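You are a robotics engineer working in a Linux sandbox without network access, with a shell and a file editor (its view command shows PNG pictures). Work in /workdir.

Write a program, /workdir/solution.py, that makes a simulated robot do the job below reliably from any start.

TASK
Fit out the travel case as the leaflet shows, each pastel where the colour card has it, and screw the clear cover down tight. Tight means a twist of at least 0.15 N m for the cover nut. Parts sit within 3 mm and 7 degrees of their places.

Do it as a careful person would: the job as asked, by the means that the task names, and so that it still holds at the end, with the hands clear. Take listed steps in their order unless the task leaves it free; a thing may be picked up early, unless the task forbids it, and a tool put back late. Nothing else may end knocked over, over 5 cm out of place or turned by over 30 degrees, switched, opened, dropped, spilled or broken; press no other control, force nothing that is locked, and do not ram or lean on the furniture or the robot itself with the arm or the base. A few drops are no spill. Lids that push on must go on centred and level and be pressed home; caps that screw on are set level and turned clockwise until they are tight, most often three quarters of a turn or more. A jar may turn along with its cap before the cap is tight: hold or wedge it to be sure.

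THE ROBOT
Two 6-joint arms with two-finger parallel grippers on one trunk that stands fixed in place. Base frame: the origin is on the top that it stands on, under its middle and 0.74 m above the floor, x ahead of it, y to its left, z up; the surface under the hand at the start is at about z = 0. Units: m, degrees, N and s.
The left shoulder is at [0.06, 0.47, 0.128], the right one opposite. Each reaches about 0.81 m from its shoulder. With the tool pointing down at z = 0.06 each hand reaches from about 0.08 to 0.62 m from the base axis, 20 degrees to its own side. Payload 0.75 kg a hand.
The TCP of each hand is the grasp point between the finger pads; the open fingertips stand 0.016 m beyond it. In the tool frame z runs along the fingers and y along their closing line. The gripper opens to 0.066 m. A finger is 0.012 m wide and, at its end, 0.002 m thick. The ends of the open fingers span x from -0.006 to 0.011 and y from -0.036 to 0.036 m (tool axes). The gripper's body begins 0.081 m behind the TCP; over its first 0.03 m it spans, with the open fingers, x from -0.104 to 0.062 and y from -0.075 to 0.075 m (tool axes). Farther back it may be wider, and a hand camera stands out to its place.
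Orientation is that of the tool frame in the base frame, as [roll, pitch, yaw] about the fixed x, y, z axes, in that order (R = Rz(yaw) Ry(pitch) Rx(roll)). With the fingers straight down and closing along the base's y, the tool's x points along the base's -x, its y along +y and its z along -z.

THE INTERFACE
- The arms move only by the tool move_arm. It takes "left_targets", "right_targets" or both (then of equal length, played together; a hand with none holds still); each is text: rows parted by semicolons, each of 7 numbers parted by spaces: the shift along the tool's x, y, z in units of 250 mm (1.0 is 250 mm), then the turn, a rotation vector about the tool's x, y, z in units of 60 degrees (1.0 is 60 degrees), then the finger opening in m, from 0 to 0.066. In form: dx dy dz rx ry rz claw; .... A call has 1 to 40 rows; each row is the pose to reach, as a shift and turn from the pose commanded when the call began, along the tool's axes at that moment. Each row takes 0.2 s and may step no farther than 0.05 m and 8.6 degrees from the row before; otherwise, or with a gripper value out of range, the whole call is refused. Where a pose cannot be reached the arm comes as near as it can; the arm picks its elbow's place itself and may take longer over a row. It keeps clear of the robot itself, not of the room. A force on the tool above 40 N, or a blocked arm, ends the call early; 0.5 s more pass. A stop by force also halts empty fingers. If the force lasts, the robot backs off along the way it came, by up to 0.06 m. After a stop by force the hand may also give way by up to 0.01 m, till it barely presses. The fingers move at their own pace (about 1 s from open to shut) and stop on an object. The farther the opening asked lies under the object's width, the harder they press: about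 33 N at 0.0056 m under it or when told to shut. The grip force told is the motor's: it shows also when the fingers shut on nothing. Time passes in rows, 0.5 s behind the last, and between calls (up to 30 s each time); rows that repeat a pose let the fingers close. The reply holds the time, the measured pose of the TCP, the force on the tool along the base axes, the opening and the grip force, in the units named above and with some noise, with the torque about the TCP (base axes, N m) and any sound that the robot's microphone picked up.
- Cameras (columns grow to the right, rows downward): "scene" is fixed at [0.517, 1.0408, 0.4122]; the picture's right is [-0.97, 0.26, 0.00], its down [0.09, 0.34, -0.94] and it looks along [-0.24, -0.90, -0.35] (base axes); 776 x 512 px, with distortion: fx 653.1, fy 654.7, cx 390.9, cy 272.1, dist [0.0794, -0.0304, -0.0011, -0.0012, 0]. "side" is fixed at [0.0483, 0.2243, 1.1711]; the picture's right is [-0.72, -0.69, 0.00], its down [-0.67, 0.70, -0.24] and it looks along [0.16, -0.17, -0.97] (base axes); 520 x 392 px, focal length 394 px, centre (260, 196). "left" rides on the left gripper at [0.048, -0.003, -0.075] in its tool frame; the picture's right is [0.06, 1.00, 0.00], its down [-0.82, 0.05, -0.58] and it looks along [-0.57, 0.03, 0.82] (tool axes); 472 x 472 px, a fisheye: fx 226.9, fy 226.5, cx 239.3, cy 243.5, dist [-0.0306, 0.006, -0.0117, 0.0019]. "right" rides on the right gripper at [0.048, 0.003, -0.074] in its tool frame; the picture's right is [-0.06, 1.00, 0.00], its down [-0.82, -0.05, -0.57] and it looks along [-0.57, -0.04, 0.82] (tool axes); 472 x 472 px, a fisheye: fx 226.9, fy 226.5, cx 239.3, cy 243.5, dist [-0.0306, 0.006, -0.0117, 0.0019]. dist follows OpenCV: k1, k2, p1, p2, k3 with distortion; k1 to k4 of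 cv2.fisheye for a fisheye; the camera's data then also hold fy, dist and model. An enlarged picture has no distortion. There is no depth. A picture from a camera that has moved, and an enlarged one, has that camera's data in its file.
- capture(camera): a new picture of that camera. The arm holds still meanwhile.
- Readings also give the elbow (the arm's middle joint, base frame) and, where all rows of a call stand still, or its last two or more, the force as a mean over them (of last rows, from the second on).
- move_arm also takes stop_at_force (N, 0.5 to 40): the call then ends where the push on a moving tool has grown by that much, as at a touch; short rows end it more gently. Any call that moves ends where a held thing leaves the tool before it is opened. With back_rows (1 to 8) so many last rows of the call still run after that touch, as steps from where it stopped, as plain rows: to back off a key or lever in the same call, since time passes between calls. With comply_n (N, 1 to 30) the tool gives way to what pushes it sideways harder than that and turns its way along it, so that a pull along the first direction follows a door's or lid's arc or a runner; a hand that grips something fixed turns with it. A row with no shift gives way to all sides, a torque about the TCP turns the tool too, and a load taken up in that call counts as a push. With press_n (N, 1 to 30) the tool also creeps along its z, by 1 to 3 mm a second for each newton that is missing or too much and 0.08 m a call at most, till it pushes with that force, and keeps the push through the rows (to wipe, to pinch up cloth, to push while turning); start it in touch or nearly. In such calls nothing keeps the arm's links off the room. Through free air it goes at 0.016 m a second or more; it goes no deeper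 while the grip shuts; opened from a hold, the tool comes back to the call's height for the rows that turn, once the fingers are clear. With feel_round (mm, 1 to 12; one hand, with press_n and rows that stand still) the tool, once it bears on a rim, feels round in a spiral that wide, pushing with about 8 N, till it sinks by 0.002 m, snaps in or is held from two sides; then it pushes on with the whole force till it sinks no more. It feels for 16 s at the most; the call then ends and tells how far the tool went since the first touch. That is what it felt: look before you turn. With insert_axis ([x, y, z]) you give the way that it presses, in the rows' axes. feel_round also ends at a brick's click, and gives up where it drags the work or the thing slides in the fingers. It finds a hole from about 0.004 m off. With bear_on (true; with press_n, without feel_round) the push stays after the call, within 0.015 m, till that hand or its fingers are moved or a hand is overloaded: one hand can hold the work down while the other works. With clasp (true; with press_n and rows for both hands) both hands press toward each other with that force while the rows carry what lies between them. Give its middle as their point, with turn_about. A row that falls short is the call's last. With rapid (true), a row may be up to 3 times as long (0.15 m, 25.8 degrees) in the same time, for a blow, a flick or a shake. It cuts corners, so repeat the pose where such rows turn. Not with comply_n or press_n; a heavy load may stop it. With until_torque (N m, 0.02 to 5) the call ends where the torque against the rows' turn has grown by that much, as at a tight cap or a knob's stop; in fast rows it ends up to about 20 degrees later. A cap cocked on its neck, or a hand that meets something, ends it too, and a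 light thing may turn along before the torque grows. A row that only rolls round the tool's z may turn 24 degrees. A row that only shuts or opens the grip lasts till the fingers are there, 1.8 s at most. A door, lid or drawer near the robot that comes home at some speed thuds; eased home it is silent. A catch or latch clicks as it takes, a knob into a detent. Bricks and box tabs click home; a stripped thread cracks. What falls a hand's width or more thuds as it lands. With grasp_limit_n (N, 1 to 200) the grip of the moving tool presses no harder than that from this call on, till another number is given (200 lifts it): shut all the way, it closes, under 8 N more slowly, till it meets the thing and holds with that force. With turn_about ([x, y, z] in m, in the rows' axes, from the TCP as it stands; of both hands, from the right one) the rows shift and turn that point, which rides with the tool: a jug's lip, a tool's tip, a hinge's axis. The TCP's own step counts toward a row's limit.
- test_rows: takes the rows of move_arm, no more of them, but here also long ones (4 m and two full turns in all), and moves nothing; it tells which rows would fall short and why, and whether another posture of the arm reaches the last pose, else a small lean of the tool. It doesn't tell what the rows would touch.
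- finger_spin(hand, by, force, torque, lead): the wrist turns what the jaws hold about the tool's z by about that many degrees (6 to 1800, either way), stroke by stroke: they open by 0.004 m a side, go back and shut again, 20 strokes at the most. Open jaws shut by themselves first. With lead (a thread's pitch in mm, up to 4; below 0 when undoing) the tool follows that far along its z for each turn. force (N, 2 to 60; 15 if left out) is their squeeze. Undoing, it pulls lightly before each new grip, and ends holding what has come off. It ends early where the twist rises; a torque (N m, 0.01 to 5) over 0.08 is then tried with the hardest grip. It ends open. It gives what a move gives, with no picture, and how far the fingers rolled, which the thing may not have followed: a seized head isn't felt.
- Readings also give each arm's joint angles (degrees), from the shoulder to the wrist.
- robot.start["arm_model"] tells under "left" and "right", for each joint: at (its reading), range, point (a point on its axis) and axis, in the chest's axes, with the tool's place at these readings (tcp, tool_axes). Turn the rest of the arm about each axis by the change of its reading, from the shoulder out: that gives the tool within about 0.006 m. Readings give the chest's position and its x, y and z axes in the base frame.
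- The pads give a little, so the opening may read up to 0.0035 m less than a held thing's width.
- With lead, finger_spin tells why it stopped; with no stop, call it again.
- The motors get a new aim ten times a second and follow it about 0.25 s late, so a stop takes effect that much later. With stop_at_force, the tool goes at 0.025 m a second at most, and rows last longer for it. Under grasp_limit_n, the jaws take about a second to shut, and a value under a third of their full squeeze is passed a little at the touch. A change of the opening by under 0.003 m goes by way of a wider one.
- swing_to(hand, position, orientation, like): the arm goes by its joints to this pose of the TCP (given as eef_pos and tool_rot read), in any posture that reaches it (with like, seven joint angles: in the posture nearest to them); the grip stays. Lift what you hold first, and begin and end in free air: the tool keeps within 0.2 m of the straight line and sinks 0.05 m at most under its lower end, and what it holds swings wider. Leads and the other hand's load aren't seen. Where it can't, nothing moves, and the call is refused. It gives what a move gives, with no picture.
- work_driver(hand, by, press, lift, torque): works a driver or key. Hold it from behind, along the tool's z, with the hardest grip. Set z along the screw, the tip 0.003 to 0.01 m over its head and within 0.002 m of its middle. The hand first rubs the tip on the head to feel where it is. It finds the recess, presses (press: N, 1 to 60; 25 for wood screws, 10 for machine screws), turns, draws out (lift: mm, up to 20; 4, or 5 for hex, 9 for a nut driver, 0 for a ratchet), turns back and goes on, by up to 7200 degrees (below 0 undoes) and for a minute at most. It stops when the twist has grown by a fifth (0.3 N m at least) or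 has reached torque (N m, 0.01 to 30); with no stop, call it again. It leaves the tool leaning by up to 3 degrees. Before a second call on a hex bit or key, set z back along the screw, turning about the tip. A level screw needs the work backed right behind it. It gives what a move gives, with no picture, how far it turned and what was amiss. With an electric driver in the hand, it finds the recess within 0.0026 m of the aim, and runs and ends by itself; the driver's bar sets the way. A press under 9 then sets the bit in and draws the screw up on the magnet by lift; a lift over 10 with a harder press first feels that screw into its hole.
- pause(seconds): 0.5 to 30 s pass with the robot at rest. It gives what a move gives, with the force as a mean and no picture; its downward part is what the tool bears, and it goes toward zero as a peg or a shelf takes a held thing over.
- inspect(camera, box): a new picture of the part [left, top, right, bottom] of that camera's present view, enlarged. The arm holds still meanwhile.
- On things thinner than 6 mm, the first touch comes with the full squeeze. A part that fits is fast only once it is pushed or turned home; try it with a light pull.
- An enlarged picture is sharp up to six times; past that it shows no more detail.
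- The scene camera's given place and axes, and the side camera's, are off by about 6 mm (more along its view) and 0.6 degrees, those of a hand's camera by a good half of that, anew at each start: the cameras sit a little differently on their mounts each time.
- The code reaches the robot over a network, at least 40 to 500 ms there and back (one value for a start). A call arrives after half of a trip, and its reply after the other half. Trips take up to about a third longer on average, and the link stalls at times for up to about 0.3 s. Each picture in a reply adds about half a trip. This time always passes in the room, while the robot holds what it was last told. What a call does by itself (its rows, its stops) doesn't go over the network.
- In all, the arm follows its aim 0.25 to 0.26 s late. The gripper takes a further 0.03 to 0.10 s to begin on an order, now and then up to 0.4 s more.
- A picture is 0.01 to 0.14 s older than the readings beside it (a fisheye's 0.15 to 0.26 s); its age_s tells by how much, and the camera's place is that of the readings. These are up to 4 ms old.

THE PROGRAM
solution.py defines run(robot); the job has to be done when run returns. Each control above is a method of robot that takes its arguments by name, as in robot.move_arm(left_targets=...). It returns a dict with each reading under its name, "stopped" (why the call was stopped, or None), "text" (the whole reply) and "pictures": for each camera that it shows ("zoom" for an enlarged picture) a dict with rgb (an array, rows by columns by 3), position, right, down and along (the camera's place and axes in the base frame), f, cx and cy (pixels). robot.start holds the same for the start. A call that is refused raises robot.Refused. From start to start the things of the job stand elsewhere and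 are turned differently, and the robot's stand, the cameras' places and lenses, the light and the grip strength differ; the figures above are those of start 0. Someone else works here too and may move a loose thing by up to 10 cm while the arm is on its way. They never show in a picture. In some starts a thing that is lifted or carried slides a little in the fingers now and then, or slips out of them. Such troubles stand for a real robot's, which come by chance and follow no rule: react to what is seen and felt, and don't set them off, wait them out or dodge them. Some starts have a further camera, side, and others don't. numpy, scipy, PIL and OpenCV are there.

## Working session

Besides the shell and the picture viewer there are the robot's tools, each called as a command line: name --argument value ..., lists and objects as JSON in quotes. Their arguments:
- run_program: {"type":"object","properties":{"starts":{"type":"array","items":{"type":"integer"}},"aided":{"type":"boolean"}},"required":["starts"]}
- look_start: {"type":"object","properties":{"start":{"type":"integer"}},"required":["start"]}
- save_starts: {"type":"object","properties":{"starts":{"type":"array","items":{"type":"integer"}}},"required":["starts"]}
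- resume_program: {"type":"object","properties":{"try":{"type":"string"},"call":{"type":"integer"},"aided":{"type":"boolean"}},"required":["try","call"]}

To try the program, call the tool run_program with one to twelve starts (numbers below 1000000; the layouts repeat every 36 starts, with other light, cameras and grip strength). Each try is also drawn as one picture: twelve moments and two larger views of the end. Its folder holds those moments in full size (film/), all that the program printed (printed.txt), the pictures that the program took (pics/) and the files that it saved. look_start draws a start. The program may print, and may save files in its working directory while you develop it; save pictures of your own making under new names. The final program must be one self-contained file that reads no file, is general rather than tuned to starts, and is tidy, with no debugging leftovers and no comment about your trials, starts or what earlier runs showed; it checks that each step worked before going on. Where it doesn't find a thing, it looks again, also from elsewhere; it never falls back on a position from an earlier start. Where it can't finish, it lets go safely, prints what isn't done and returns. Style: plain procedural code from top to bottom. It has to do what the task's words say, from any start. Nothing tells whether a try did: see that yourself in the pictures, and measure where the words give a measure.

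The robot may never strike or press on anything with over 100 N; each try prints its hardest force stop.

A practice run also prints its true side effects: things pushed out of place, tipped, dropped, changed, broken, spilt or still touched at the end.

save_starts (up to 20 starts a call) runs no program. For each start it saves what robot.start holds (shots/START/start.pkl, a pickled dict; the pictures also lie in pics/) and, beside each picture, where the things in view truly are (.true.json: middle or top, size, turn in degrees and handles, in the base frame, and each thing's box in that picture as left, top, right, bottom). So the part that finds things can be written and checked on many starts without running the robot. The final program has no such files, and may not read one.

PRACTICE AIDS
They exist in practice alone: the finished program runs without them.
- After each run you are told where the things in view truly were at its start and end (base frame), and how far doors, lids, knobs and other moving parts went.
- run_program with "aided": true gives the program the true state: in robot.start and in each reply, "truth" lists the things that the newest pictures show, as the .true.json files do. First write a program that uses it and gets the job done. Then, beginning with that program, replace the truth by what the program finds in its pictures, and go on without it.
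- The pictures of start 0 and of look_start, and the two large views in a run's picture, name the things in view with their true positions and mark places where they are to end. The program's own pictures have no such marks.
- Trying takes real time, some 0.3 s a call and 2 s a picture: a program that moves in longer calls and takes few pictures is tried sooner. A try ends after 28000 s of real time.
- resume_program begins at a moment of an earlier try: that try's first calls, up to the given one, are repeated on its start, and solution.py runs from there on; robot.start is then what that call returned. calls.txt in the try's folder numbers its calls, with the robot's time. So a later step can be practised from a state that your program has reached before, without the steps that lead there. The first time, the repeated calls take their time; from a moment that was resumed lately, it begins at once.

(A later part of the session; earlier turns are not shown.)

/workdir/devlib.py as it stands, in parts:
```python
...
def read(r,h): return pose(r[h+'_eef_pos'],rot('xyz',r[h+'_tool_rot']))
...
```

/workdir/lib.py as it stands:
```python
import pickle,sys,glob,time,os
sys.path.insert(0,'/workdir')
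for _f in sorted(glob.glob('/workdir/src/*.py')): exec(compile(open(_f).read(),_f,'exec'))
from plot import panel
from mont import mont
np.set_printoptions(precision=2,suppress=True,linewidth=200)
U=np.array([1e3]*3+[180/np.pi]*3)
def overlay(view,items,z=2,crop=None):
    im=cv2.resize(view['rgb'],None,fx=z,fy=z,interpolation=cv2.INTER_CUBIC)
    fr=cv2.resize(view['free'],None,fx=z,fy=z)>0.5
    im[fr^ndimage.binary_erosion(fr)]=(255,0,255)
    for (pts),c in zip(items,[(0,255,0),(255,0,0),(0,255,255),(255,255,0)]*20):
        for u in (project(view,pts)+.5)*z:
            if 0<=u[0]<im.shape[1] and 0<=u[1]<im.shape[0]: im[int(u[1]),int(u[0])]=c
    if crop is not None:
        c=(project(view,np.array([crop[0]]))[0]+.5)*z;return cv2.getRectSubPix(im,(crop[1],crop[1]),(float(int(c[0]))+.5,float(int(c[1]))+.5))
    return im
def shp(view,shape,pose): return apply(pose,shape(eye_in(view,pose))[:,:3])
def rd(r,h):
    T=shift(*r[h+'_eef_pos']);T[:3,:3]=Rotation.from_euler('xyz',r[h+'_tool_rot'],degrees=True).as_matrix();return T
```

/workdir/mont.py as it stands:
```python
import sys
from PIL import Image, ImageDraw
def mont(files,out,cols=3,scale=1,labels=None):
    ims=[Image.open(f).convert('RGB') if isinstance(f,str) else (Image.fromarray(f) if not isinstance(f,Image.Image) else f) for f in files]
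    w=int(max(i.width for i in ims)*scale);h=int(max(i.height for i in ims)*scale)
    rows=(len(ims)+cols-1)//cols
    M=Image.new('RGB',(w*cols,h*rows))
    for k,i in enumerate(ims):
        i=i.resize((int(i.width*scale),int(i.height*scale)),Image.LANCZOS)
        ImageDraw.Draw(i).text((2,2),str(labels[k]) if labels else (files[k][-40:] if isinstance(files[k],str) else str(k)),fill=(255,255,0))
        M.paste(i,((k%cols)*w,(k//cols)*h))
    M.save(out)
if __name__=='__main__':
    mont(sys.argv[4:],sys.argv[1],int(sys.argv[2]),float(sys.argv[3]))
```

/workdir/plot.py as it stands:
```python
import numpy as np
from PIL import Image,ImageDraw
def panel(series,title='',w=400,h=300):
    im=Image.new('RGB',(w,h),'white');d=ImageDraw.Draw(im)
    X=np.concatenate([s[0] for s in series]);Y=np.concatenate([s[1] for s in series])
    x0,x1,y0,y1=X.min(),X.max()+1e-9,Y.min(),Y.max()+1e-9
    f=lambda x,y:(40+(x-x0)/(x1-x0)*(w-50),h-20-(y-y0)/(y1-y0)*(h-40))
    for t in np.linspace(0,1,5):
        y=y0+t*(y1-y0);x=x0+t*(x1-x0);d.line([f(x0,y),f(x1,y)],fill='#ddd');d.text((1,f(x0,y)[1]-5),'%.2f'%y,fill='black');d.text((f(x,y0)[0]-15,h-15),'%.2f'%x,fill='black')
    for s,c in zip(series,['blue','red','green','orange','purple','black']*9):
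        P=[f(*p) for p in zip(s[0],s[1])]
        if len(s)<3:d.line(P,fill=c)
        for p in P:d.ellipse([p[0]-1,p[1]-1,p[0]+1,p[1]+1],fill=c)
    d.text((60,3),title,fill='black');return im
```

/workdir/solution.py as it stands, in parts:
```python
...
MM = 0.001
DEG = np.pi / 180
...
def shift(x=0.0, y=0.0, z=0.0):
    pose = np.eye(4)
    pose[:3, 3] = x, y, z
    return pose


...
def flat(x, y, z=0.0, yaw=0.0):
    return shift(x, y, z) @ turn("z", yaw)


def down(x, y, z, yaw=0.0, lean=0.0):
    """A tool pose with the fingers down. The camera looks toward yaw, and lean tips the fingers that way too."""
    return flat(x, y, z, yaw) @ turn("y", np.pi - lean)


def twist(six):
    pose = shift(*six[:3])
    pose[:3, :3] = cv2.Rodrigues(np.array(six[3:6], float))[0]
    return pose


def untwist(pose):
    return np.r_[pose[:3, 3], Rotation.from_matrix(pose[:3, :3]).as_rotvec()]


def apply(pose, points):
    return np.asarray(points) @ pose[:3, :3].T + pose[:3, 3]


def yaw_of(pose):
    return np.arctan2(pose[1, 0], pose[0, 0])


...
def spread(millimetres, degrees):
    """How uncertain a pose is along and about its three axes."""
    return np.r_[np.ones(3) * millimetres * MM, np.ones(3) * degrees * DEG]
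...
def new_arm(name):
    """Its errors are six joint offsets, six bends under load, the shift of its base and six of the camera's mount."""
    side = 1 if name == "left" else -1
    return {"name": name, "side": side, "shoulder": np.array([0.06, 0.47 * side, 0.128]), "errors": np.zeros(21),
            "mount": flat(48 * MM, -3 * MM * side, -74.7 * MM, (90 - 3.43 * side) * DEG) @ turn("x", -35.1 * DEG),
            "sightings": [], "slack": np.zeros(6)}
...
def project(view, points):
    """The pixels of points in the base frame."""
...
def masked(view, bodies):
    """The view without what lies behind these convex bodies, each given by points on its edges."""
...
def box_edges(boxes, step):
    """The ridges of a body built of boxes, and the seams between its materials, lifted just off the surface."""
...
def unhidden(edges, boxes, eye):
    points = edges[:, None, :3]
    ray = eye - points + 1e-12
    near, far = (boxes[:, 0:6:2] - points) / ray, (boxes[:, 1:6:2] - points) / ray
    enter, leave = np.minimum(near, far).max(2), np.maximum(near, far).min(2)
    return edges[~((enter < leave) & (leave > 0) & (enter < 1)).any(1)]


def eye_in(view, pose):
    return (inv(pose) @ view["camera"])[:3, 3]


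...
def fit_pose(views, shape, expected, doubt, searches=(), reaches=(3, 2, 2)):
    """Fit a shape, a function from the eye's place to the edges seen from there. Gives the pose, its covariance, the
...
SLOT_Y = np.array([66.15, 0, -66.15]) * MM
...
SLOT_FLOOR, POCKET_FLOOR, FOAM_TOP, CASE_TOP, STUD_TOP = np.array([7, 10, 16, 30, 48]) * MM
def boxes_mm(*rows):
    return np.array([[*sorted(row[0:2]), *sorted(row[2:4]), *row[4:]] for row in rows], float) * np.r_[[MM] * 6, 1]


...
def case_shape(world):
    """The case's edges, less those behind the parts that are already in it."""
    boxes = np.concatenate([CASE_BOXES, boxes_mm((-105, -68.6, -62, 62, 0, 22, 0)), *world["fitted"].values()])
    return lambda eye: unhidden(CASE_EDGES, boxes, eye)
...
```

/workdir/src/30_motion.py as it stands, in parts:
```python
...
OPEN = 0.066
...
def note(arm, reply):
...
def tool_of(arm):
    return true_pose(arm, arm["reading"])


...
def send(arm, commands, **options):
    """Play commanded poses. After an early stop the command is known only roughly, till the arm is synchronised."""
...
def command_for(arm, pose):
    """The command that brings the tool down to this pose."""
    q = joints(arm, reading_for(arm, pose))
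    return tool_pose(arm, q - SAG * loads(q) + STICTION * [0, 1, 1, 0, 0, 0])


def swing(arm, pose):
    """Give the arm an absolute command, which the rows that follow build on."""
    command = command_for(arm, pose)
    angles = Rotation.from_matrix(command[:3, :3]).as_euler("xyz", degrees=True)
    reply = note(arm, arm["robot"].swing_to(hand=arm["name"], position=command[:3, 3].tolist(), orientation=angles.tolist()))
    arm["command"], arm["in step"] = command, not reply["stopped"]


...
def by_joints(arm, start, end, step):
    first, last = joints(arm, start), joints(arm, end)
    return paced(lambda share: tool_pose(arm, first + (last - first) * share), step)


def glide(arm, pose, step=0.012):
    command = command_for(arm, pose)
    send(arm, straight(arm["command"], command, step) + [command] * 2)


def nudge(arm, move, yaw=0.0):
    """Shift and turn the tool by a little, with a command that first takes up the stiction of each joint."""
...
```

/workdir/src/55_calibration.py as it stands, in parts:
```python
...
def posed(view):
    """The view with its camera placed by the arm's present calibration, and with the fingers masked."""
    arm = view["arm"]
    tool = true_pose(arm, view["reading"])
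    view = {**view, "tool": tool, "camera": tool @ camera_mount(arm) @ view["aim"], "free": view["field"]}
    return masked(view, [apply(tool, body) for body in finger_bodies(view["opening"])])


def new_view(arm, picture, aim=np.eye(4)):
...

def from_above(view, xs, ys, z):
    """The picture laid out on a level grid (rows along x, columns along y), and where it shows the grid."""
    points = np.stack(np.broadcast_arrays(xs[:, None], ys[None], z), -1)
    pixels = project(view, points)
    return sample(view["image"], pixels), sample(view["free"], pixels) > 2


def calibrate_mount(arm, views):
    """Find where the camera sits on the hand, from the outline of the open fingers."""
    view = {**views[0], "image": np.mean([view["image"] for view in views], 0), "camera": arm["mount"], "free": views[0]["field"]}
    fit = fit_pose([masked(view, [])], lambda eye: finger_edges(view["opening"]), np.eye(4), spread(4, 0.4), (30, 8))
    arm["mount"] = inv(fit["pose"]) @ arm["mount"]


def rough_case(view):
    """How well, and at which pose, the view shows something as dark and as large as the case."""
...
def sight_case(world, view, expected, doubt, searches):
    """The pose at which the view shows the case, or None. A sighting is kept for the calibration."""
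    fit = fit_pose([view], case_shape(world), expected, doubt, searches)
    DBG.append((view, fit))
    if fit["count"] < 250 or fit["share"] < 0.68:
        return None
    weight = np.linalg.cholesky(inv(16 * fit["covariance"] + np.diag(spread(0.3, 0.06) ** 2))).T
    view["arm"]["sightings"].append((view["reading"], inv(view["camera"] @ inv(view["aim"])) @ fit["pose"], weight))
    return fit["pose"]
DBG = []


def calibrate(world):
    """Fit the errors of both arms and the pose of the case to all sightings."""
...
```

View /workdir/v/a.png

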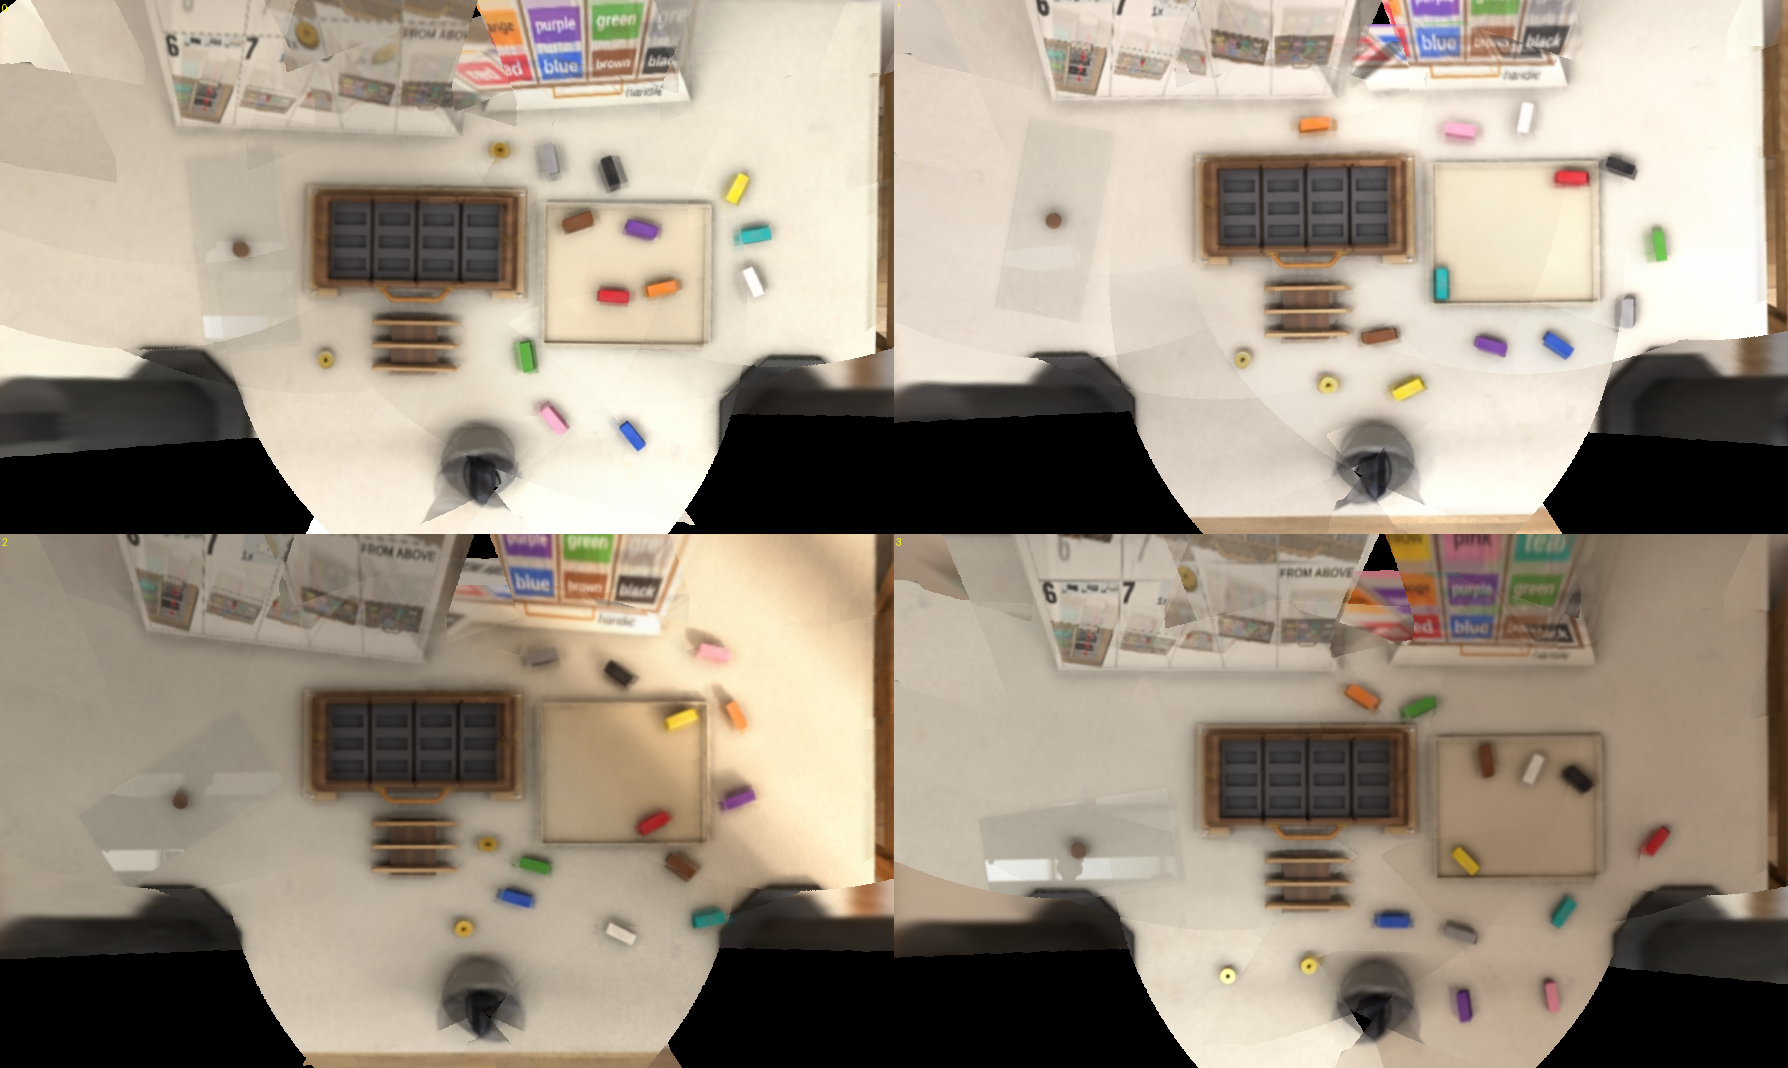

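```bash
cd /workdir && python3 - <<'E'
s=open('src/30_motion.py').read()
s=s.replace('NI[0]','60').replace('NI=[60]\n','')
s+='''

def set_fingers(arm, opening, squeeze=200):
    arm["opening"] = opening
    send(arm, [arm["command"]] * 4, grasp_limit_n=squeeze)


def lower(arm, grip, goal, entry, play):
    """Lower what the tool holds at the grip (a pose in its frame) to the goal in short steps, steering all the way.
    Below the height of the entry it has only so much play. Gives how far above the goal it stopped."""
    for _ in range(45):
        part = tool_of(arm) @ grip
        off, yaw = (goal - part)[:3, 3], yaw_of(goal @ inv(part))
        above_entry = part[2, 3] - entry
        dbg("  lower", off / MM, round(yaw / DEG, 2), arm["push"], round(above_entry / MM, 1))  #D
        if off[2] > -0.3 * MM or arm["push"] > TOUCH:
            break
        drop = min(max(1.5 * MM, 0.35 * above_entry), 0.5 * MM - off[2])
        if -0.5 * MM < above_entry < 2.5 * MM and norm(off[:2]) > 0.7 * play:
            drop = 0.4 * MM
        elif above_entry < -2 * MM:
            drop = min(4 * MM, max(1.5 * MM, -0.6 * off[2]))
        gain = 0.8 if norm(off[:2]) > 1.2 * MM else 0.55
        nudge(arm, np.r_[gain * off[:2], -drop], 0.7 * yaw if abs(yaw) > 0.25 * DEG and above_entry > 0 else 0)
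    return -off[2]
TOUCH = 4.5
'''
open('src/30_motion.py','w').write(s)
s=open('src/55_calibration.py').read()
s=s.replace('    DBG.append((view, fit))\n','    dbg_fit("case", [view], case_shape(world), fit, expected)  #D\n').replace('DBG = []\n','')
s=s.replace('def from_above','''def look(arm):
    return new_view(arm, arm["robot"].capture(camera=arm["name"])["pictures"][arm["name"]])


def look_closely(view, point, radius):
    """An enlarged view of what lies within the radius of a point, while the arm still stands as for the view."""
    arm, size = view["arm"], len(view["rgb"])
    half = int(np.clip(view["f"] * radius / norm(point - view["camera"][:3, 3]), 30, 150))
    x, y = (int(value) for value in np.clip(project(view, point), half, size - 1 - half))
    picture = arm["robot"].inspect(camera=arm["name"], box=[x - half, y - half, x + half, y + half])["pictures"]["zoom"]
    wide, narrow = (Rotation.from_matrix(np.c_[shot["right"], shot["down"], shot["along"]]) for shot in (view, picture))
    return new_view(arm, picture, twist([0, 0, 0, *(wide.inv() * narrow).as_rotvec()]))


def from_above''')
open('src/55_calibration.py','w').write(s)
E
cat > dev.py <<'E'


import pickle, time, traceback
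LOG=[];TXT=[];FITS=[];KEEP={}
np.set_printoptions(precision=2,suppress=True,linewidth=200)
U=np.array([1e3]*3+[180/np.pi]*3)
def dbg(*a): TXT.append('%d '%(len(LOG)-1)+' '.join(str(x) for x in a))
def dbg_fit(name,views,shape,fit,expected):
    dbg('fit#%d'%len(FITS),name,fit['count'],round(fit['share'],2),untwist(inv(expected)@fit['pose'])*U)
    v=views[-1]
    FITS.append((name,{k:x for k,x in v.items() if k in('rgb','f','fy','cx','cy','dist','model','camera','tool')},np.packbits(v['free']>0),apply(fit['pose'],shape(eye_in(v,fit['pose']))[:,:3]).astype(np.float32),fit['pose']))
class Spy:
    def __init__(s,r): s.r=r;s.start=r.start;s.Refused=r.Refused;LOG.append(('start',{},r.start))
    def __getattr__(s,n):
        def f(**k):
            try: x=getattr(s.r,n)(**k)
            except s.Refused as e: LOG.append((n,k,str(e)));dbg('REFUSED',n,e);raise
            LOG.append((n,k,{a:b for a,b in x.items() if a!='truth'}))
            if x.get('stopped'): dbg('STOPPED',x['stopped'])
            for a in x:
                if 'sound' in a or 'hear' in a: dbg('SOUND',a,x[a])
            return x
        return f
_run=run
def run(robot):
    t=time.time()
    try: _run(Spy(robot))
    except Exception: dbg(traceback.format_exc());raise
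    finally:
        dbg('real time',round(time.time()-t),'cpu',round(time.process_time()))
        pickle.dump(LOG,open('log.pkl','wb'));pickle.dump((FITS,KEEP),open('fits.pkl','wb'));open('dbg.txt','w').write('\n'.join(TXT)+'\n')
E
cat > build.sh <<'E'
#!/bin/bash
# build.sh dev [exp.py] | final
cd /workdir
join(){ for f in "$@"; do cat $f; echo; echo; done; }
if [ "$1" = final ]; then join src/*.py | grep -v '#D$' | python3 -c "import sys;print(sys.stdin.read().rstrip())" > solution.py
else (join src/*.py $2; cat dev.py) > solution.py; fi
python3 -c "import ast;ast.parse(open('/workdir/solution.py').read())" && wc -l solution.py
E
chmod +x build.sh
cat >> lib.py <<'E'
def dbg(*a):
    if VERB[0]: print(*a)
VERB=[0];DBG=[]
def dbg_fit(name,views,shape,fit,expected):
    DBG.append((views[-1],fit,shape));dbg('fit',name,fit['count'],round(fit['share'],2),untwist(inv(expected)@fit['pose'])*U)
def loadfits(d):
    F,K=pickle.load(open(d+'/fits.pkl','rb'))
    return [(n,{**v,'free':cv2.distanceTransform(np.unpackbits(fr)[:v['rgb'][...,0].size].reshape(v['rgb'].shape[:2]),cv2.DIST_L2,3),'image':cv2.GaussianBlur(np.float32(v['rgb']),(0,0),.6)},P,T) for n,v,fr,P,T in F],K
E
cat > sf.py <<'E'
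# show fits: sf.py rundir cols zoom crop idx...
from lib import *
F,_=loadfits(glob.glob('runs/'+sys.argv[1])[0]);z=int(sys.argv[3]);c=int(sys.argv[4]);ix=[int(i) for i in sys.argv[5:]]
mont([overlay(F[i][1],[F[i][2]],z,(F[i][2].mean(0),c) if c else None) for i in ix],'v/a.png',int(sys.argv[2]),1,['%d %s'%(i,F[i][0]) for i in ix])
E
cat > exp.py <<'E'
def hop(arm,pose):
    c=command_for(arm,pose);send(arm,by_joints(arm,arm['command'],c,.04)+[c]*3)
def block(l,w,h,step=2*MM):
    B=np.array([[-l/2,l/2,-w/2,w/2,0,h,1]]);E=box_edges(B,step);return lambda eye:unhidden(E,B,eye)
def setup(robot):
    arms=[new_arm('left'),new_arm('right')];world=dict(arms=arms,fitted={});V=[]
    for a in arms[::-1]:
        a.update(robot=robot,opening=OPEN);note(a,robot.start);swing(a,down(.33,.45*a['side'],.23))
    for a in arms:
        s=a['side'];v=[]
        for x,y,z,yaw in ((.49,.38,.25,0),(.45,.13,.25,0),(.26,.06,.2,-60),(.12,.17,.23,-70),(.30,.2,.23,0),(.33,.45,.23,0)):
            hop(a,down(x,y*s,z,yaw*s*DEG));v.append(look(a))
        calibrate_mount(a,v);V+=[posed(x) for x in v]
    for v in V:
        sc,T=rough_case(v)
        if sc>.45:
            c=sight_case(world,v,T,spread(10,2),(16,6))
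            if c is not None: world['case']=c
    calibrate(world)
    for a in arms[:1]:
        s=a['side'];cx,cy=world['case'][:2,3]
        for dx,dy,z,yaw,lean in ((-.06,.06,.12,0,0),(0,.08,.11,-90,12),(.0,.13,.10,-170,0)):
            hop(a,down(cx+dx,cy+dy*s,z,yaw*s*DEG,lean*DEG));sight_case(world,look(a),world['case'],spread(3,.7),(6,))
    calibrate(world);dbg(arms[0]['errors'][:6]/DEG,untwist(world['case'])*U)
    return world
def keep(n,v): KEEP.setdefault(n,[]).append({k:x for k,x in v.items() if k in('rgb','f','fy','cx','cy','dist','model','camera','tool')})
def run(robot):
    world=setup(robot);a=world['arms'][0];C=world['case'];KEEP['case']=C
    cov=flat(.32,.363,0,8*DEG)
    for n,P,rad,yaws in (('nut',np.array([.1615,.231,.006]),.022,(0,-100)),('stud',apply(C,[0,.1385,.038]),.02,(0,-90)),('knob',apply(cov,[0,0,.01]),.025,(-90,0)),('hole',apply(cov,[.1385,0,.002]),.02,(-90,)),('tray',np.array([.187,-.098,.008]),.03,(-70,))):
        for yaw in yaws:
            for back,z in ((-.03,.075),(.13,.07)):
                if n=='tray':back+=.06
                T=down(*(P[:2]-back*np.array([np.cos(yaw*DEG),np.sin(yaw*DEG)])),z+.015*(n=='stud'),yaw*DEG)
                if norm(T[:2,3]-a['shoulder'][:2])<.22: continue
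                hop(a,shift(z=.02)@T);glide(a,T);v=look(a);keep(n,look_closely(v,P,rad));glide(a,shift(z=.02)@T)
    div=block(.126,.005,.0226);RB=boxes_mm((-35,35,-44,44,-4,8,1))
    for k in range(3):
        P=C@flat(-.155+.034*(1-k),0,.004,-90*DEG)
        G=down(3.8*MM,0,28*MM);a['opening']=.022
        hop(a,shift(z=.06)@P@G);glide(a,shift(z=.025)@P@G);v=look(a)
        sh=lambda e:unhidden(div(e),RB,e)
        f=fit_pose([v],sh,P,spread([3,3,.5],[.3,.3,2]),(8,));dbg_fit('div',[v],sh,f,P);P=f['pose']
        lower(a,inv(G),P,.016,.004);set_fingers(a,0);grip=inv(tool_of(a))@P;dbg('width',a['width'],untwist(G@grip)*U)
        glide(a,shift(z=.06)@P@G);goal=flat(0,SLOT_Y[k],SLOT_FLOOR)
        hop(a,shift(z=.055)@C@goal@inv(grip));glide(a,shift(z=.034)@C@goal@inv(grip))
        v=look(a);H=v['tool']@grip
        f=fit_pose([v],div,H,spread([2,1,1],[.5,2,.7]),(6,));dbg_fit('held',[v],div,f,H);grip=inv(v['tool'])@f['pose']
        seen=sight_case(world,masked(v,[apply(f['pose'],div(eye_in(v,H))[:,:3])]),C,spread(2,.5),(4,))
        dbg('tilt',untwist(inv(seen@goal)@f['pose'])*U)
        left=lower(a,grip,seen@goal,apply(seen@goal,[0,0,.023])[2],.6*MM)
        v=look(a);H=v['tool']@grip
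        f=fit_pose([v],div,H,spread([2,1,1],[.5,4,.7]),(6,));dbg_fit('held',[v],div,f,H)
        set_fingers(a,.02);glide(a,shift(z=.06)@tool_of(a));v=look(a)
        world['fitted'][k]=boxes_mm((-64,64,SLOT_Y[k]/MM-4,SLOT_Y[k]/MM+4,6,31,0));sight_case(world,v,C,spread(2,.5),(4,))
E
./build.sh dev exp.py
```

```text
633 solution.py
```

run_program --starts '[9]'

```text
start 9: the program ran to its end; ended at 365 s after 215 calls; force stops 0; side effects: none; picture: runs/014_start9/film.png
truly, at the start (base frame, m): case divider middle [0.146, 0.1, 0.015], turned 0.0 degrees; case divider middle [0.18, 0.1, 0.015], turned 0.0 degrees; case divider middle [0.214, 0.1, 0.015], turned 0.0 degrees; yellow half stick middle [0.423, -0.38, 0.008], turned 153.0 degrees; orange half stick middle [0.271, -0.27, 0.012], turned 103.0 degrees; red half stick middle [0.258, -0.198, 0.012], turned -93.0 degrees; pink half stick middle [0.069, -0.11, 0.008], turned -139.0 degrees; purple half stick middle [0.36, -0.238, 0.012], turned -104.0 degrees; blue half stick middle [0.047, -0.23, 0.008], turned 40.0 degrees; teal half stick middle [0.353, -0.408, 0.008], turned -80.0 degrees; green half stick middle [0.164, -0.068, 0.008], turned -170.0 degrees; brown half stick middle [0.37, -0.142, 0.012], turned -71.0 degrees; white half stick middle [0.282, -0.406, 0.008], turned 25.0 degrees; grey half stick middle [0.464, -0.099, 0.008], turned 12.0 degrees; black half stick middle [0.447, -0.19, 0.008], turned 20.0 degrees; clear case cover middle [0.32, 0.363, 0.011], turned -172.0 degrees
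truly, at the end (base frame, m): case divider middle [0.335, 0.034, 0.018], turned 90.0 degrees; case divider middle [0.335, 0.1, 0.018], turned 90.0 degrees; case divider middle [0.335, 0.166, 0.029], turned 90.0 degrees; yellow half stick middle [0.423, -0.38, 0.008], turned 153.0 degrees; orange half stick middle [0.271, -0.27, 0.012], turned 103.0 degrees; red half stick middle [0.258, -0.198, 0.012], turned -93.0 degrees; pink half stick middle [0.069, -0.11, 0.008], turned -139.0 degrees; purple half stick middle [0.36, -0.238, 0.012], turned -104.0 degrees; blue half stick middle [0.047, -0.23, 0.008], turned 40.0 degrees; teal half stick middle [0.353, -0.408, 0.008], turned -80.0 degrees; green half stick middle [0.164, -0.068, 0.008], turned -170.0 degrees; brown half stick middle [0.37, -0.142, 0.012], turned -71.0 degrees; white half stick middle [0.282, -0.406, 0.008], turned 25.0 degrees; grey half stick middle [0.464, -0.099, 0.008], turned 12.0 degrees; black half stick middle [0.447, -0.19, 0.008], turned 20.0 degrees; clear case cover middle [0.235, 0.365, 0.011], turned -173.0 degrees
```

```bash
cd /workdir && cat runs/014_start9/dbg.txt | tr -s ' '
```

```text
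26 fit#0 case 1523 0.83 [-11.07 -2.28 -0.18 1.61 1.57 -0.38]
26 fit#1 case 1369 0.89 [-1.88 -1.98 -0.53 1.84 0.8 2.38]
26 fit#2 case 791 0.9 [14.42 -7.51 -3.78 2. 0.3 2.47]
26 fit#3 case 1414 0.83 [ 4.02 -6.67 -4.97 1.82 1.26 2.61]
26 fit#4 case 878 0.87 [ -3.99 -22.56 -4.87 0.16 1.71 -0.47]
26 fit#5 case 1216 0.93 [-11.29 14.14 -7.38 -0.18 -1.61 0.7 ]
26 fit#6 case 1338 0.9 [ -3.83 -10.32 4.19 0.16 -2.89 1.75]
26 fit#7 case 1244 0.64 [ 0.44 16.76 8.06 -1.7 -4.38 8.13]
26 fit#8 case 1094 0.94 [ 1.85 0.95 -1.48 -0.51 -2.69 -1.18]
28 fit#9 case 984 0.89 [-0.49 0.5 0.16 -0.02 -0.04 0.13]
30 fit#10 case 1392 0.83 [-0.21 0.26 0.37 -0.13 -0.19 0.04]
32 fit#11 case 922 0.84 [-0.2 0.44 0.84 -0.24 -0.36 0.07]
32 [-0.54 -0.03 -0.28 -0.21 -1.82 -6.37] [338.02 97.54 0. 0. 0. -0.65]
105 fit#12 div 130 0.95 [-0.42 0.28 0.14 -0. -0.04 0. ]
105 lower [ 1.38 -0.37 -25.05] -0.18 1.98 13.2
106 lower [ 1.18 0.45 -20.76] -0.18 1.81 8.9
107 lower [ 0.66 0.96 -17.77] -0.09 2.24 5.9
108 lower [ -0.37 0.68 -15.17] -0.09 1.74 3.3
109 lower [ -0.28 0.09 -14.07] -0.09 1.85 2.2
110 lower [ 0.21 -0.61 -12.17] -0.09 2.03 0.3
111 lower [ 0.77 -1.06 -9.66] 0.0 1.53 -2.2
112 lower [-0.02 -1.38 -4.75] -0.0 1.08 -7.1
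113 lower [-0.53 2.08 -4.26] -0.0 0.12 -7.6
114 lower [-0.07 -0.06 -1.56] -0.0 0.0 -10.3
115 lower [-0.5 0.75 -0.77] -0.0 0.7 -11.1
116 lower [-0.05 0.26 0.82] -0.0 1.48 -12.7
117 width 0.0039 [ 0.09 0.18 1.03 0.12 -0.33 -0. ]
121 fit#13 held 164 0.93 [ 0.01 0.04 -0.62 0.38 0.62 -0.01]
121 fit#14 case 665 0.92 [ 0.05 0.03 0.63 -0.07 -0.29 0.04]
121 tilt [-0.7 0.31 34.16 0.6 0.97 -0.41]
121 lower [ 0.87 -0.36 -34.16] 0.42 1.94 11.2
122 lower [ 0.25 0.16 -29.97] 0.41 1.71 7.0
123 lower [ 0.34 -0.56 -26.86] -0.38 1.76 3.9
124 lower [ 1.05 0.9 -25.3 ] 0.4 1.69 2.3
125 lower [ 0.69 0.11 -24.19] -0.2 1.6 1.2
126 lower [ 0.28 0.75 -24.87] -0.18 -0.13 1.9
127 lower [ 0.23 0.57 -24.47] -0.28 0.65 1.5
128 lower [ 0.36 -0.08 -24.47] 0.22 0.31 1.5
129 lower [ -0.27 0.64 -23.49] 0.21 1.48 0.5
130 lower [ -0.23 0.39 -23.18] 0.21 1.6 0.2
131 lower [ -0.23 0.29 -22.98] 0.21 1.52 -0.0
132 lower [ -0.94 0.29 -22.1 ] 0.3 3.02 -0.9
133 lower [ -0.94 0.29 -21.9 ] 0.3 8.49 -1.1
134 fit#15 held 164 0.96 [-0.94 0.02 -0.32 0.16 -1.34 0.09]
137 fit#16 case 853 0.84 [ 0.01 -0.18 -0.06 -0.02 -0.07 -0.03]
140 fit#17 div 130 0.95 [-0.37 0.34 0.1 -0. -0.05 -0.04]
140 lower [ -0.97 -0.4 -25.13] -0.62 2.03 13.2
141 lower [ -0.28 -0.84 -20.03] -0.13 1.88 8.1
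142 lower [ 0.22 -0.33 -17.44] -0.13 1.99 5.5
143 lower [ 0.21 0.03 -15.74] 0.07 1.89 3.8
144 lower [ -0.02 0.19 -14.15] 0.37 2.31 2.2
145 lower [ -0.07 0.3 -12.17] 0.37 1.64 0.3
146 lower [ -0.34 -0.34 -11.26] -0.13 1.97 -0.6
147 lower [-0.34 -0.32 -9.97] -0.63 1.78 -1.9
148 lower [-0.24 -0.12 -9.17] -0.63 1.67 -2.7
149 lower [-0.45 0.4 -5.08] -0.63 2.0 -6.8
150 lower [-0.22 0.41 -1.38] -0.64 1.74 -10.5
151 lower [0.05 0.73 0.31] -0.64 1.76 -12.2
152 width 0.0039 [-0.29 0.04 0.82 -0.28 -0.12 -0.54]
156 fit#18 held 97 0.99 [ 0.12 -0.15 0.03 0.01 -0.27 0.51]
156 fit#19 case 692 0.92 [ 0.14 -0.2 0.8 -0.03 -0.25 0.07]
156 tilt [-0.93 -0.28 34.86 -0.12 -0.19 0.03]
156 lower [ 1.08 0.25 -34.85] -0.03 1.43 11.9
157 lower [ 0.86 0.26 -30.36] -0.03 1.48 7.4
158 lower [ 0.85 0.17 -27.76] -0.03 1.62 4.8
159 lower [ 0.14 0.19 -25.97] -0.13 1.86 3.0
160 lower [ 0.24 -0.01 -24.97] -0.13 1.73 2.0
161 lower [ 0.13 -0.01 -23.87] -0.13 1.77 0.9
162 lower [ 0.22 -0.4 -21.77] -0.13 1.89 -1.2
163 lower [ 0.25 -0.35 -19.97] -0.13 1.49 -3.0
164 lower [ -0.05 0.07 -16.57] -0.13 1.78 -6.4
165 lower [ -0.44 -0.17 -11.77] -0.13 1.97 -11.2
166 lower [-0.34 0.05 -8.58] -0.23 2.63 -14.4
167 lower [-0.44 -0.07 -4.69] -0.34 2.03 -18.3
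168 lower [-0.31 -0.11 -1.59] -0.34 2.66 -21.4
169 lower [-0.62 -0.05 -0.18] -0.34 2.4 -22.8
170 fit#20 held 99 0.96 [ 0.48 0.06 1.23 -0.01 -2.44 -0.4 ]
173 fit#21 case 739 0.89 [ 0.05 -0. 0.42 -0.07 -0.2 0.08]
176 fit#22 div 130 0.98 [-0.22 0.47 0.06 -0. -0.03 -0.01]
176 lower [ 0.86 -0.78 -25.93] -0.2 2.26 14.0
177 lower [ -1.82 -0.73 -21.05] -0.0 1.9 9.1
178 lower [ 0.48 -0.52 -17.25] 0.1 1.84 5.3
179 lower [ 0. -0.3 -14.55] 0.1 1.68 2.6
180 lower [ -0.41 0.01 -13.16] 0.1 1.66 1.2
181 lower [ -0.33 0.62 -11.77] 0.1 2.15 -0.2
182 lower [-0.31 -0.03 -9.76] 0.09 1.81 -2.2
183 lower [-0.24 0.94 -7.38] 0.09 1.84 -4.6
184 lower [-0.16 -0.04 -3.58] 0.09 1.92 -8.4
185 lower [ 0.23 -0.83 -1.48] 0.09 2.05 -10.5
186 lower [ 0.5 -0.62 0.34] 0.09 0.45 -12.3
187 width 0.0039 [ 0.37 0.55 -0.05 0.07 -0.9 0.08]
191 fit#23 held 99 0.97 [-0.36 -0.49 0.23 0.05 -0.11 -0.06]
191 fit#24 case 540 0.94 [ 0.32 -0.17 0.93 -0.05 -0.31 0.05]
191 tilt [-0.58 -0.01 34.4 -0.04 -0.12 -0.43]
191 lower [ 0.76 -0.03 -34.4 ] 0.43 1.67 11.4
192 lower [ 1.7 0.63 -29.3 ] 0.23 1.06 6.3
193 lower [ 0.07 -0.24 -28.1 ] 0.03 1.59 5.1
194 lower [ -0.03 0.11 -26.91] 0.02 1.36 3.9
195 lower [ -0.05 -0.43 -24.5 ] 0.03 1.68 1.5
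196 lower [ 0.39 -0.38 -25.08] -0.16 -0.45 2.1
197 lower [ 0.39 -0.18 -25.08] -0.16 -0.57 2.1
198 lower [ 0.13 -0.33 -23.98] -0.15 -0.5 1.0
199 lower [ 0.03 -0.23 -23.78] -0.15 -0.15 0.8
200 lower [ -0.31 0.48 -22.9 ] -0.16 1.13 -0.1
201 lower [ -0.21 0.33 -22.69] -0.16 0.68 -0.3
202 lower [ -0.05 0.49 -21.5 ] -0.17 2.23 -1.5
203 lower [ -0.13 -0.02 -19.5 ] -0.17 1.58 -3.5
204 lower [ -0.12 0. -16.52] -0.18 1.87 -6.5
205 lower [ -0.18 -0.13 -11.03] -0.19 1.8 -12.0
206 lower [-0.1 -0.2 -6.53] -0.29 2.11 -16.5
207 lower [ 0.4 -0.29 -2.64] -0.29 2.13 -20.4
208 lower [ 0.6 0.01 -0.94] -0.29 2.33 -22.1
209 lower [ 0.39 -0.19 -0.54] -0.29 3.58 -22.5
210 lower [ 0.29 -0.19 -0.44] -0.19 4.13 -22.6
211 lower [ 0.19 -0.1 -0.24] -0.09 5.58 -22.8
212 fit#25 held 99 0.93 [ 0.48 0.05 1.17 -0.01 -2.56 -0.11]
215 fit#26 case 641 0.93 [ 0.56 -0.05 0.66 0.04 -0.34 0.09]
215 real time 214 cpu 9
```

```bash
cd /workdir && cat > t3.py <<'E'
from lib import *
F,K=loadfits('runs/014_start9')
I=[(n,v) for n in K if n!='case' for v in K[n]];print([(n,v['rgb'].shape,round(v['f'])) for n,v in I])
mont([v['rgb'] for n,v in I],'v/a.png',5,.8,[n for n,v in I])
E
python3 t3.py
```

```text
[('nut', (472, 472, 3), 1114), ('nut', (472, 472, 3), 1588), ('nut', (472, 472, 3), 1137), ('stud', (472, 472, 3), 1165), ('stud', (472, 472, 3), 1515), ('stud', (472, 472, 3), 1155), ('stud', (472, 472, 3), 1506), ('knob', (472, 472, 3), 997), ('knob', (472, 472, 3), 1572), ('knob', (472, 472, 3), 984), ('hole', (472, 472, 3), 1270), ('hole', (472, 472, 3), 1601), ('tray', (472, 472, 3), 1240), ('tray', (472, 472, 3), 1402)]
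```

View /workdir/v/a.png

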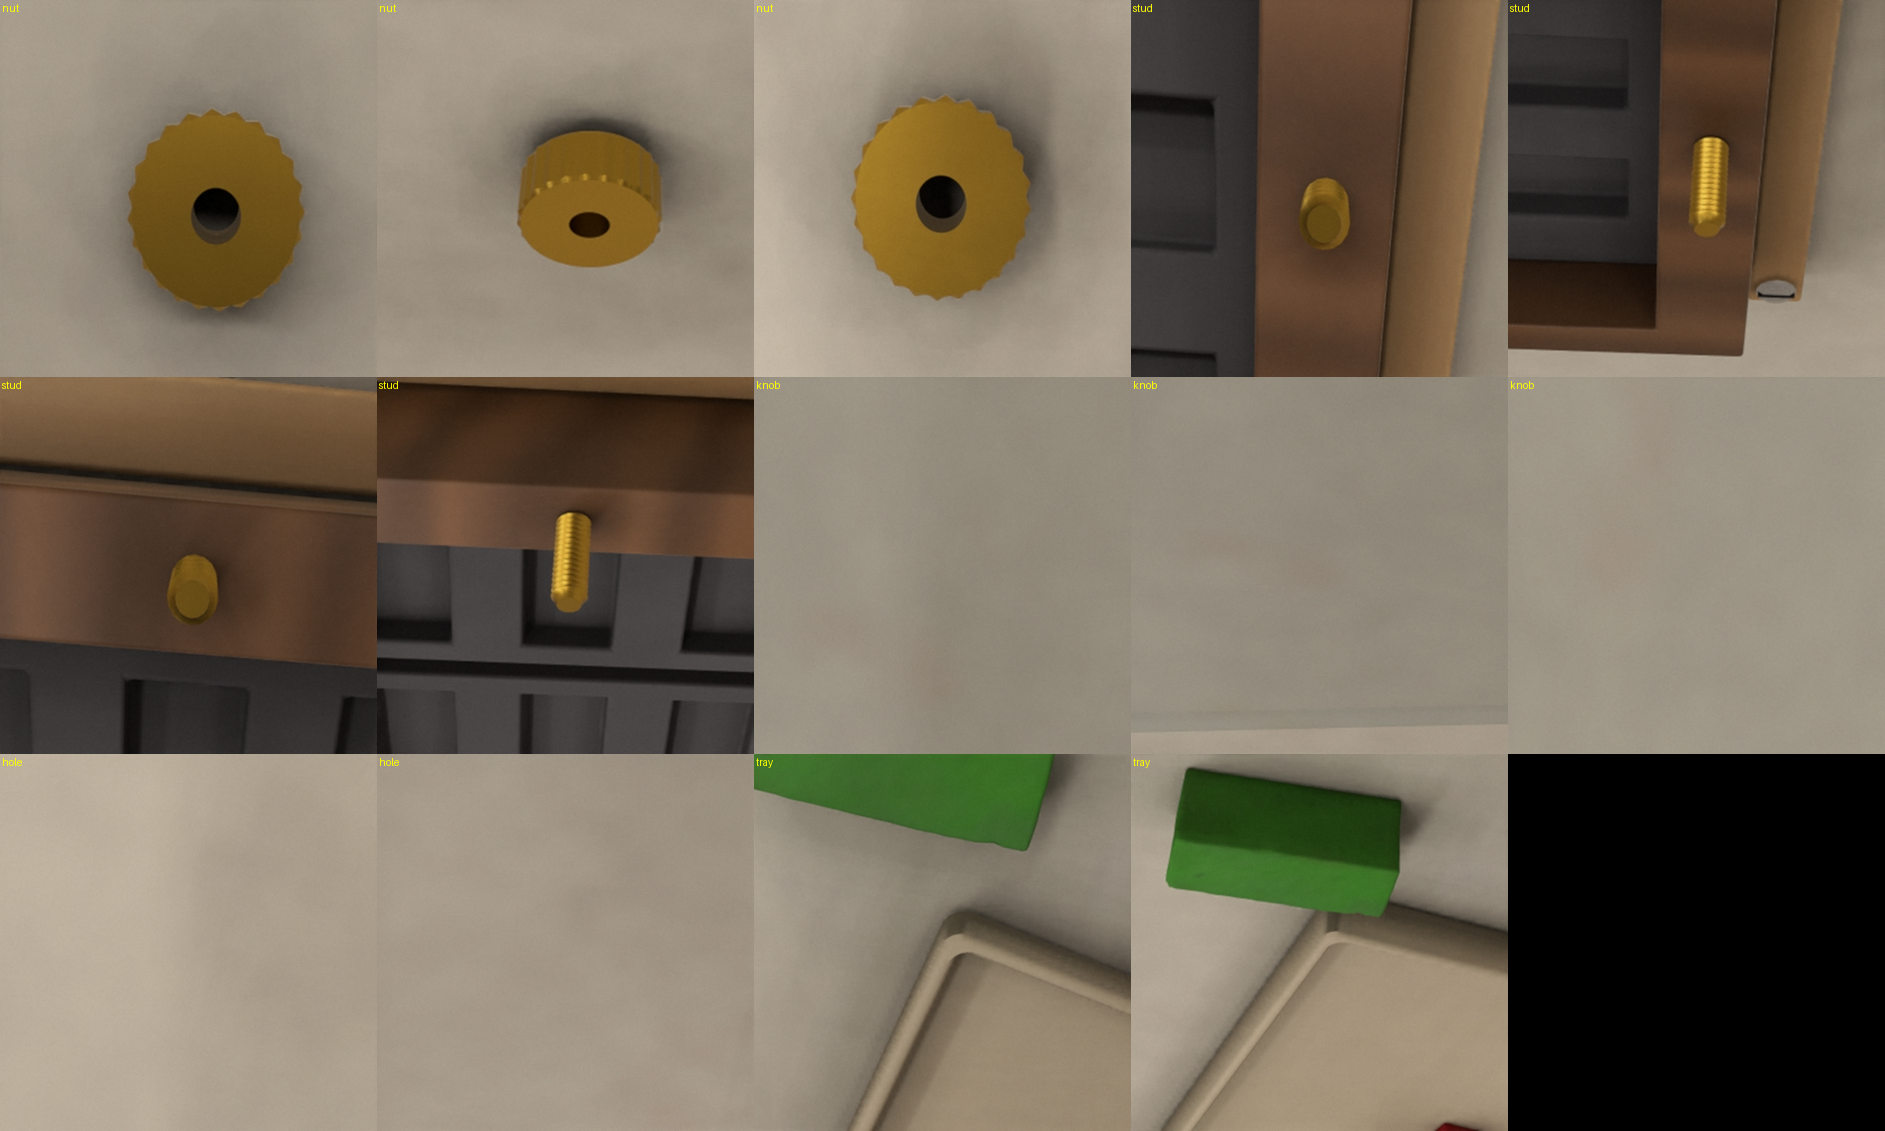

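```bash
cd /workdir && cat >> lib.py <<'E'
def ray(v,u):
    x,y=(u[0]-v['cx'])/v['f'],(u[1]-v['cy'])/v.get('fy',v['f'])
    if v.get('model')=='fisheye': x,y=cv2.fisheye.undistortPoints(np.array([[[x,y]]],float),np.eye(3),np.array(v['dist'],float))[0,0]
    d=v['camera'][:3,:3]@[x,y,1];return v['camera'][:3,3],d/norm(d)
def tri(obs):
    R=[ray(v,u) for v,u in obs];A=[np.eye(3)-np.outer(d,d) for o,d in R];P=np.linalg.solve(sum(A),sum(a@o for a,(o,d) in zip(A,R)));return P,[round(norm(a@(P-o))*1e3,2) for a,(o,d) in zip(A,R)]
def onz(v,u,z):
    o,d=ray(v,u);return o+d*(z-o[2])/d[2]
E
cat > t3.py <<'E'
from lib import *
F,K=loadfits('runs/014_start9');I=[v for n in K if n!='case' for v in K[n]];C=K['case']
o=lambda i,x,y:(I[i],((x-377*(i%5))/377*472,(y-377*(i//5))/377*472))
P,e=tri([o(0,215.5,216),o(1,589.5,224.5),o(2,941.5,204)]);print('nut',P*1e3,e,norm(onz(*o(0,128,212),P[2])-onz(*o(0,304,212),P[2])),norm(onz(*o(0,191,216),P[2])-onz(*o(0,241,216),P[2])),norm((onz(*o(1,589,130),0)-P)[:2]),norm((onz(*o(1,589,267),P[2])-P)[:2]),norm((onz(*o(1,589,130),.003)-P)[:2]))
P,e=tri([o(3,1323,222),o(4,1706,229),o(5,192,599),o(6,568,604)]);print('stud',apply(inv(C),P)*1e3,e,norm(onz(*o(3,1300,222),P[2]-.002)-onz(*o(3,1349,222),P[2]-.002)),norm(onz(*o(3,1306,222),P[2])-onz(*o(3,1340,222),P[2])))
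P,e=tri([o(12,957,953),o(13,1333,943)]);print('tray',P*1e3,e,onz(*o(12,950,934),P[2])*1e3)
P,e=tri([o(12,1026,850),o(13,1381,916)]);print('pastel',P*1e3,e)
mont([cv2.resize(I[4]['rgb'][150:310,190:320],None,fx=4,fy=4,interpolation=cv2.INTER_CUBIC)]+[overlay(F[i][1],[F[i][2]],2)[:640] for i in (13,19)],'v/a.png',3,.7)
E
python3 t3.py
```

```text
nut [160.72 233.69  14.74] [np.float64(0.23), np.float64(0.13), np.float64(0.22)] 0.02356861587833574 0.006710838637345816 0.0059400290592882396 0.0115121695605324 0.00939263973184285
stud [ -0.48 138.73  46.9 ] [np.float64(0.22), np.float64(0.13), np.float64(0.28), np.float64(0.41)] 0.0058228875403967435 0.003974369888305773
tray [187.16 -95.42  11.75] [np.float64(0.18), np.float64(0.18)] [185.02 -92.63  11.75]
pastel [189.13 -72.99  17.32] [np.float64(0.05), np.float64(0.05)]
```

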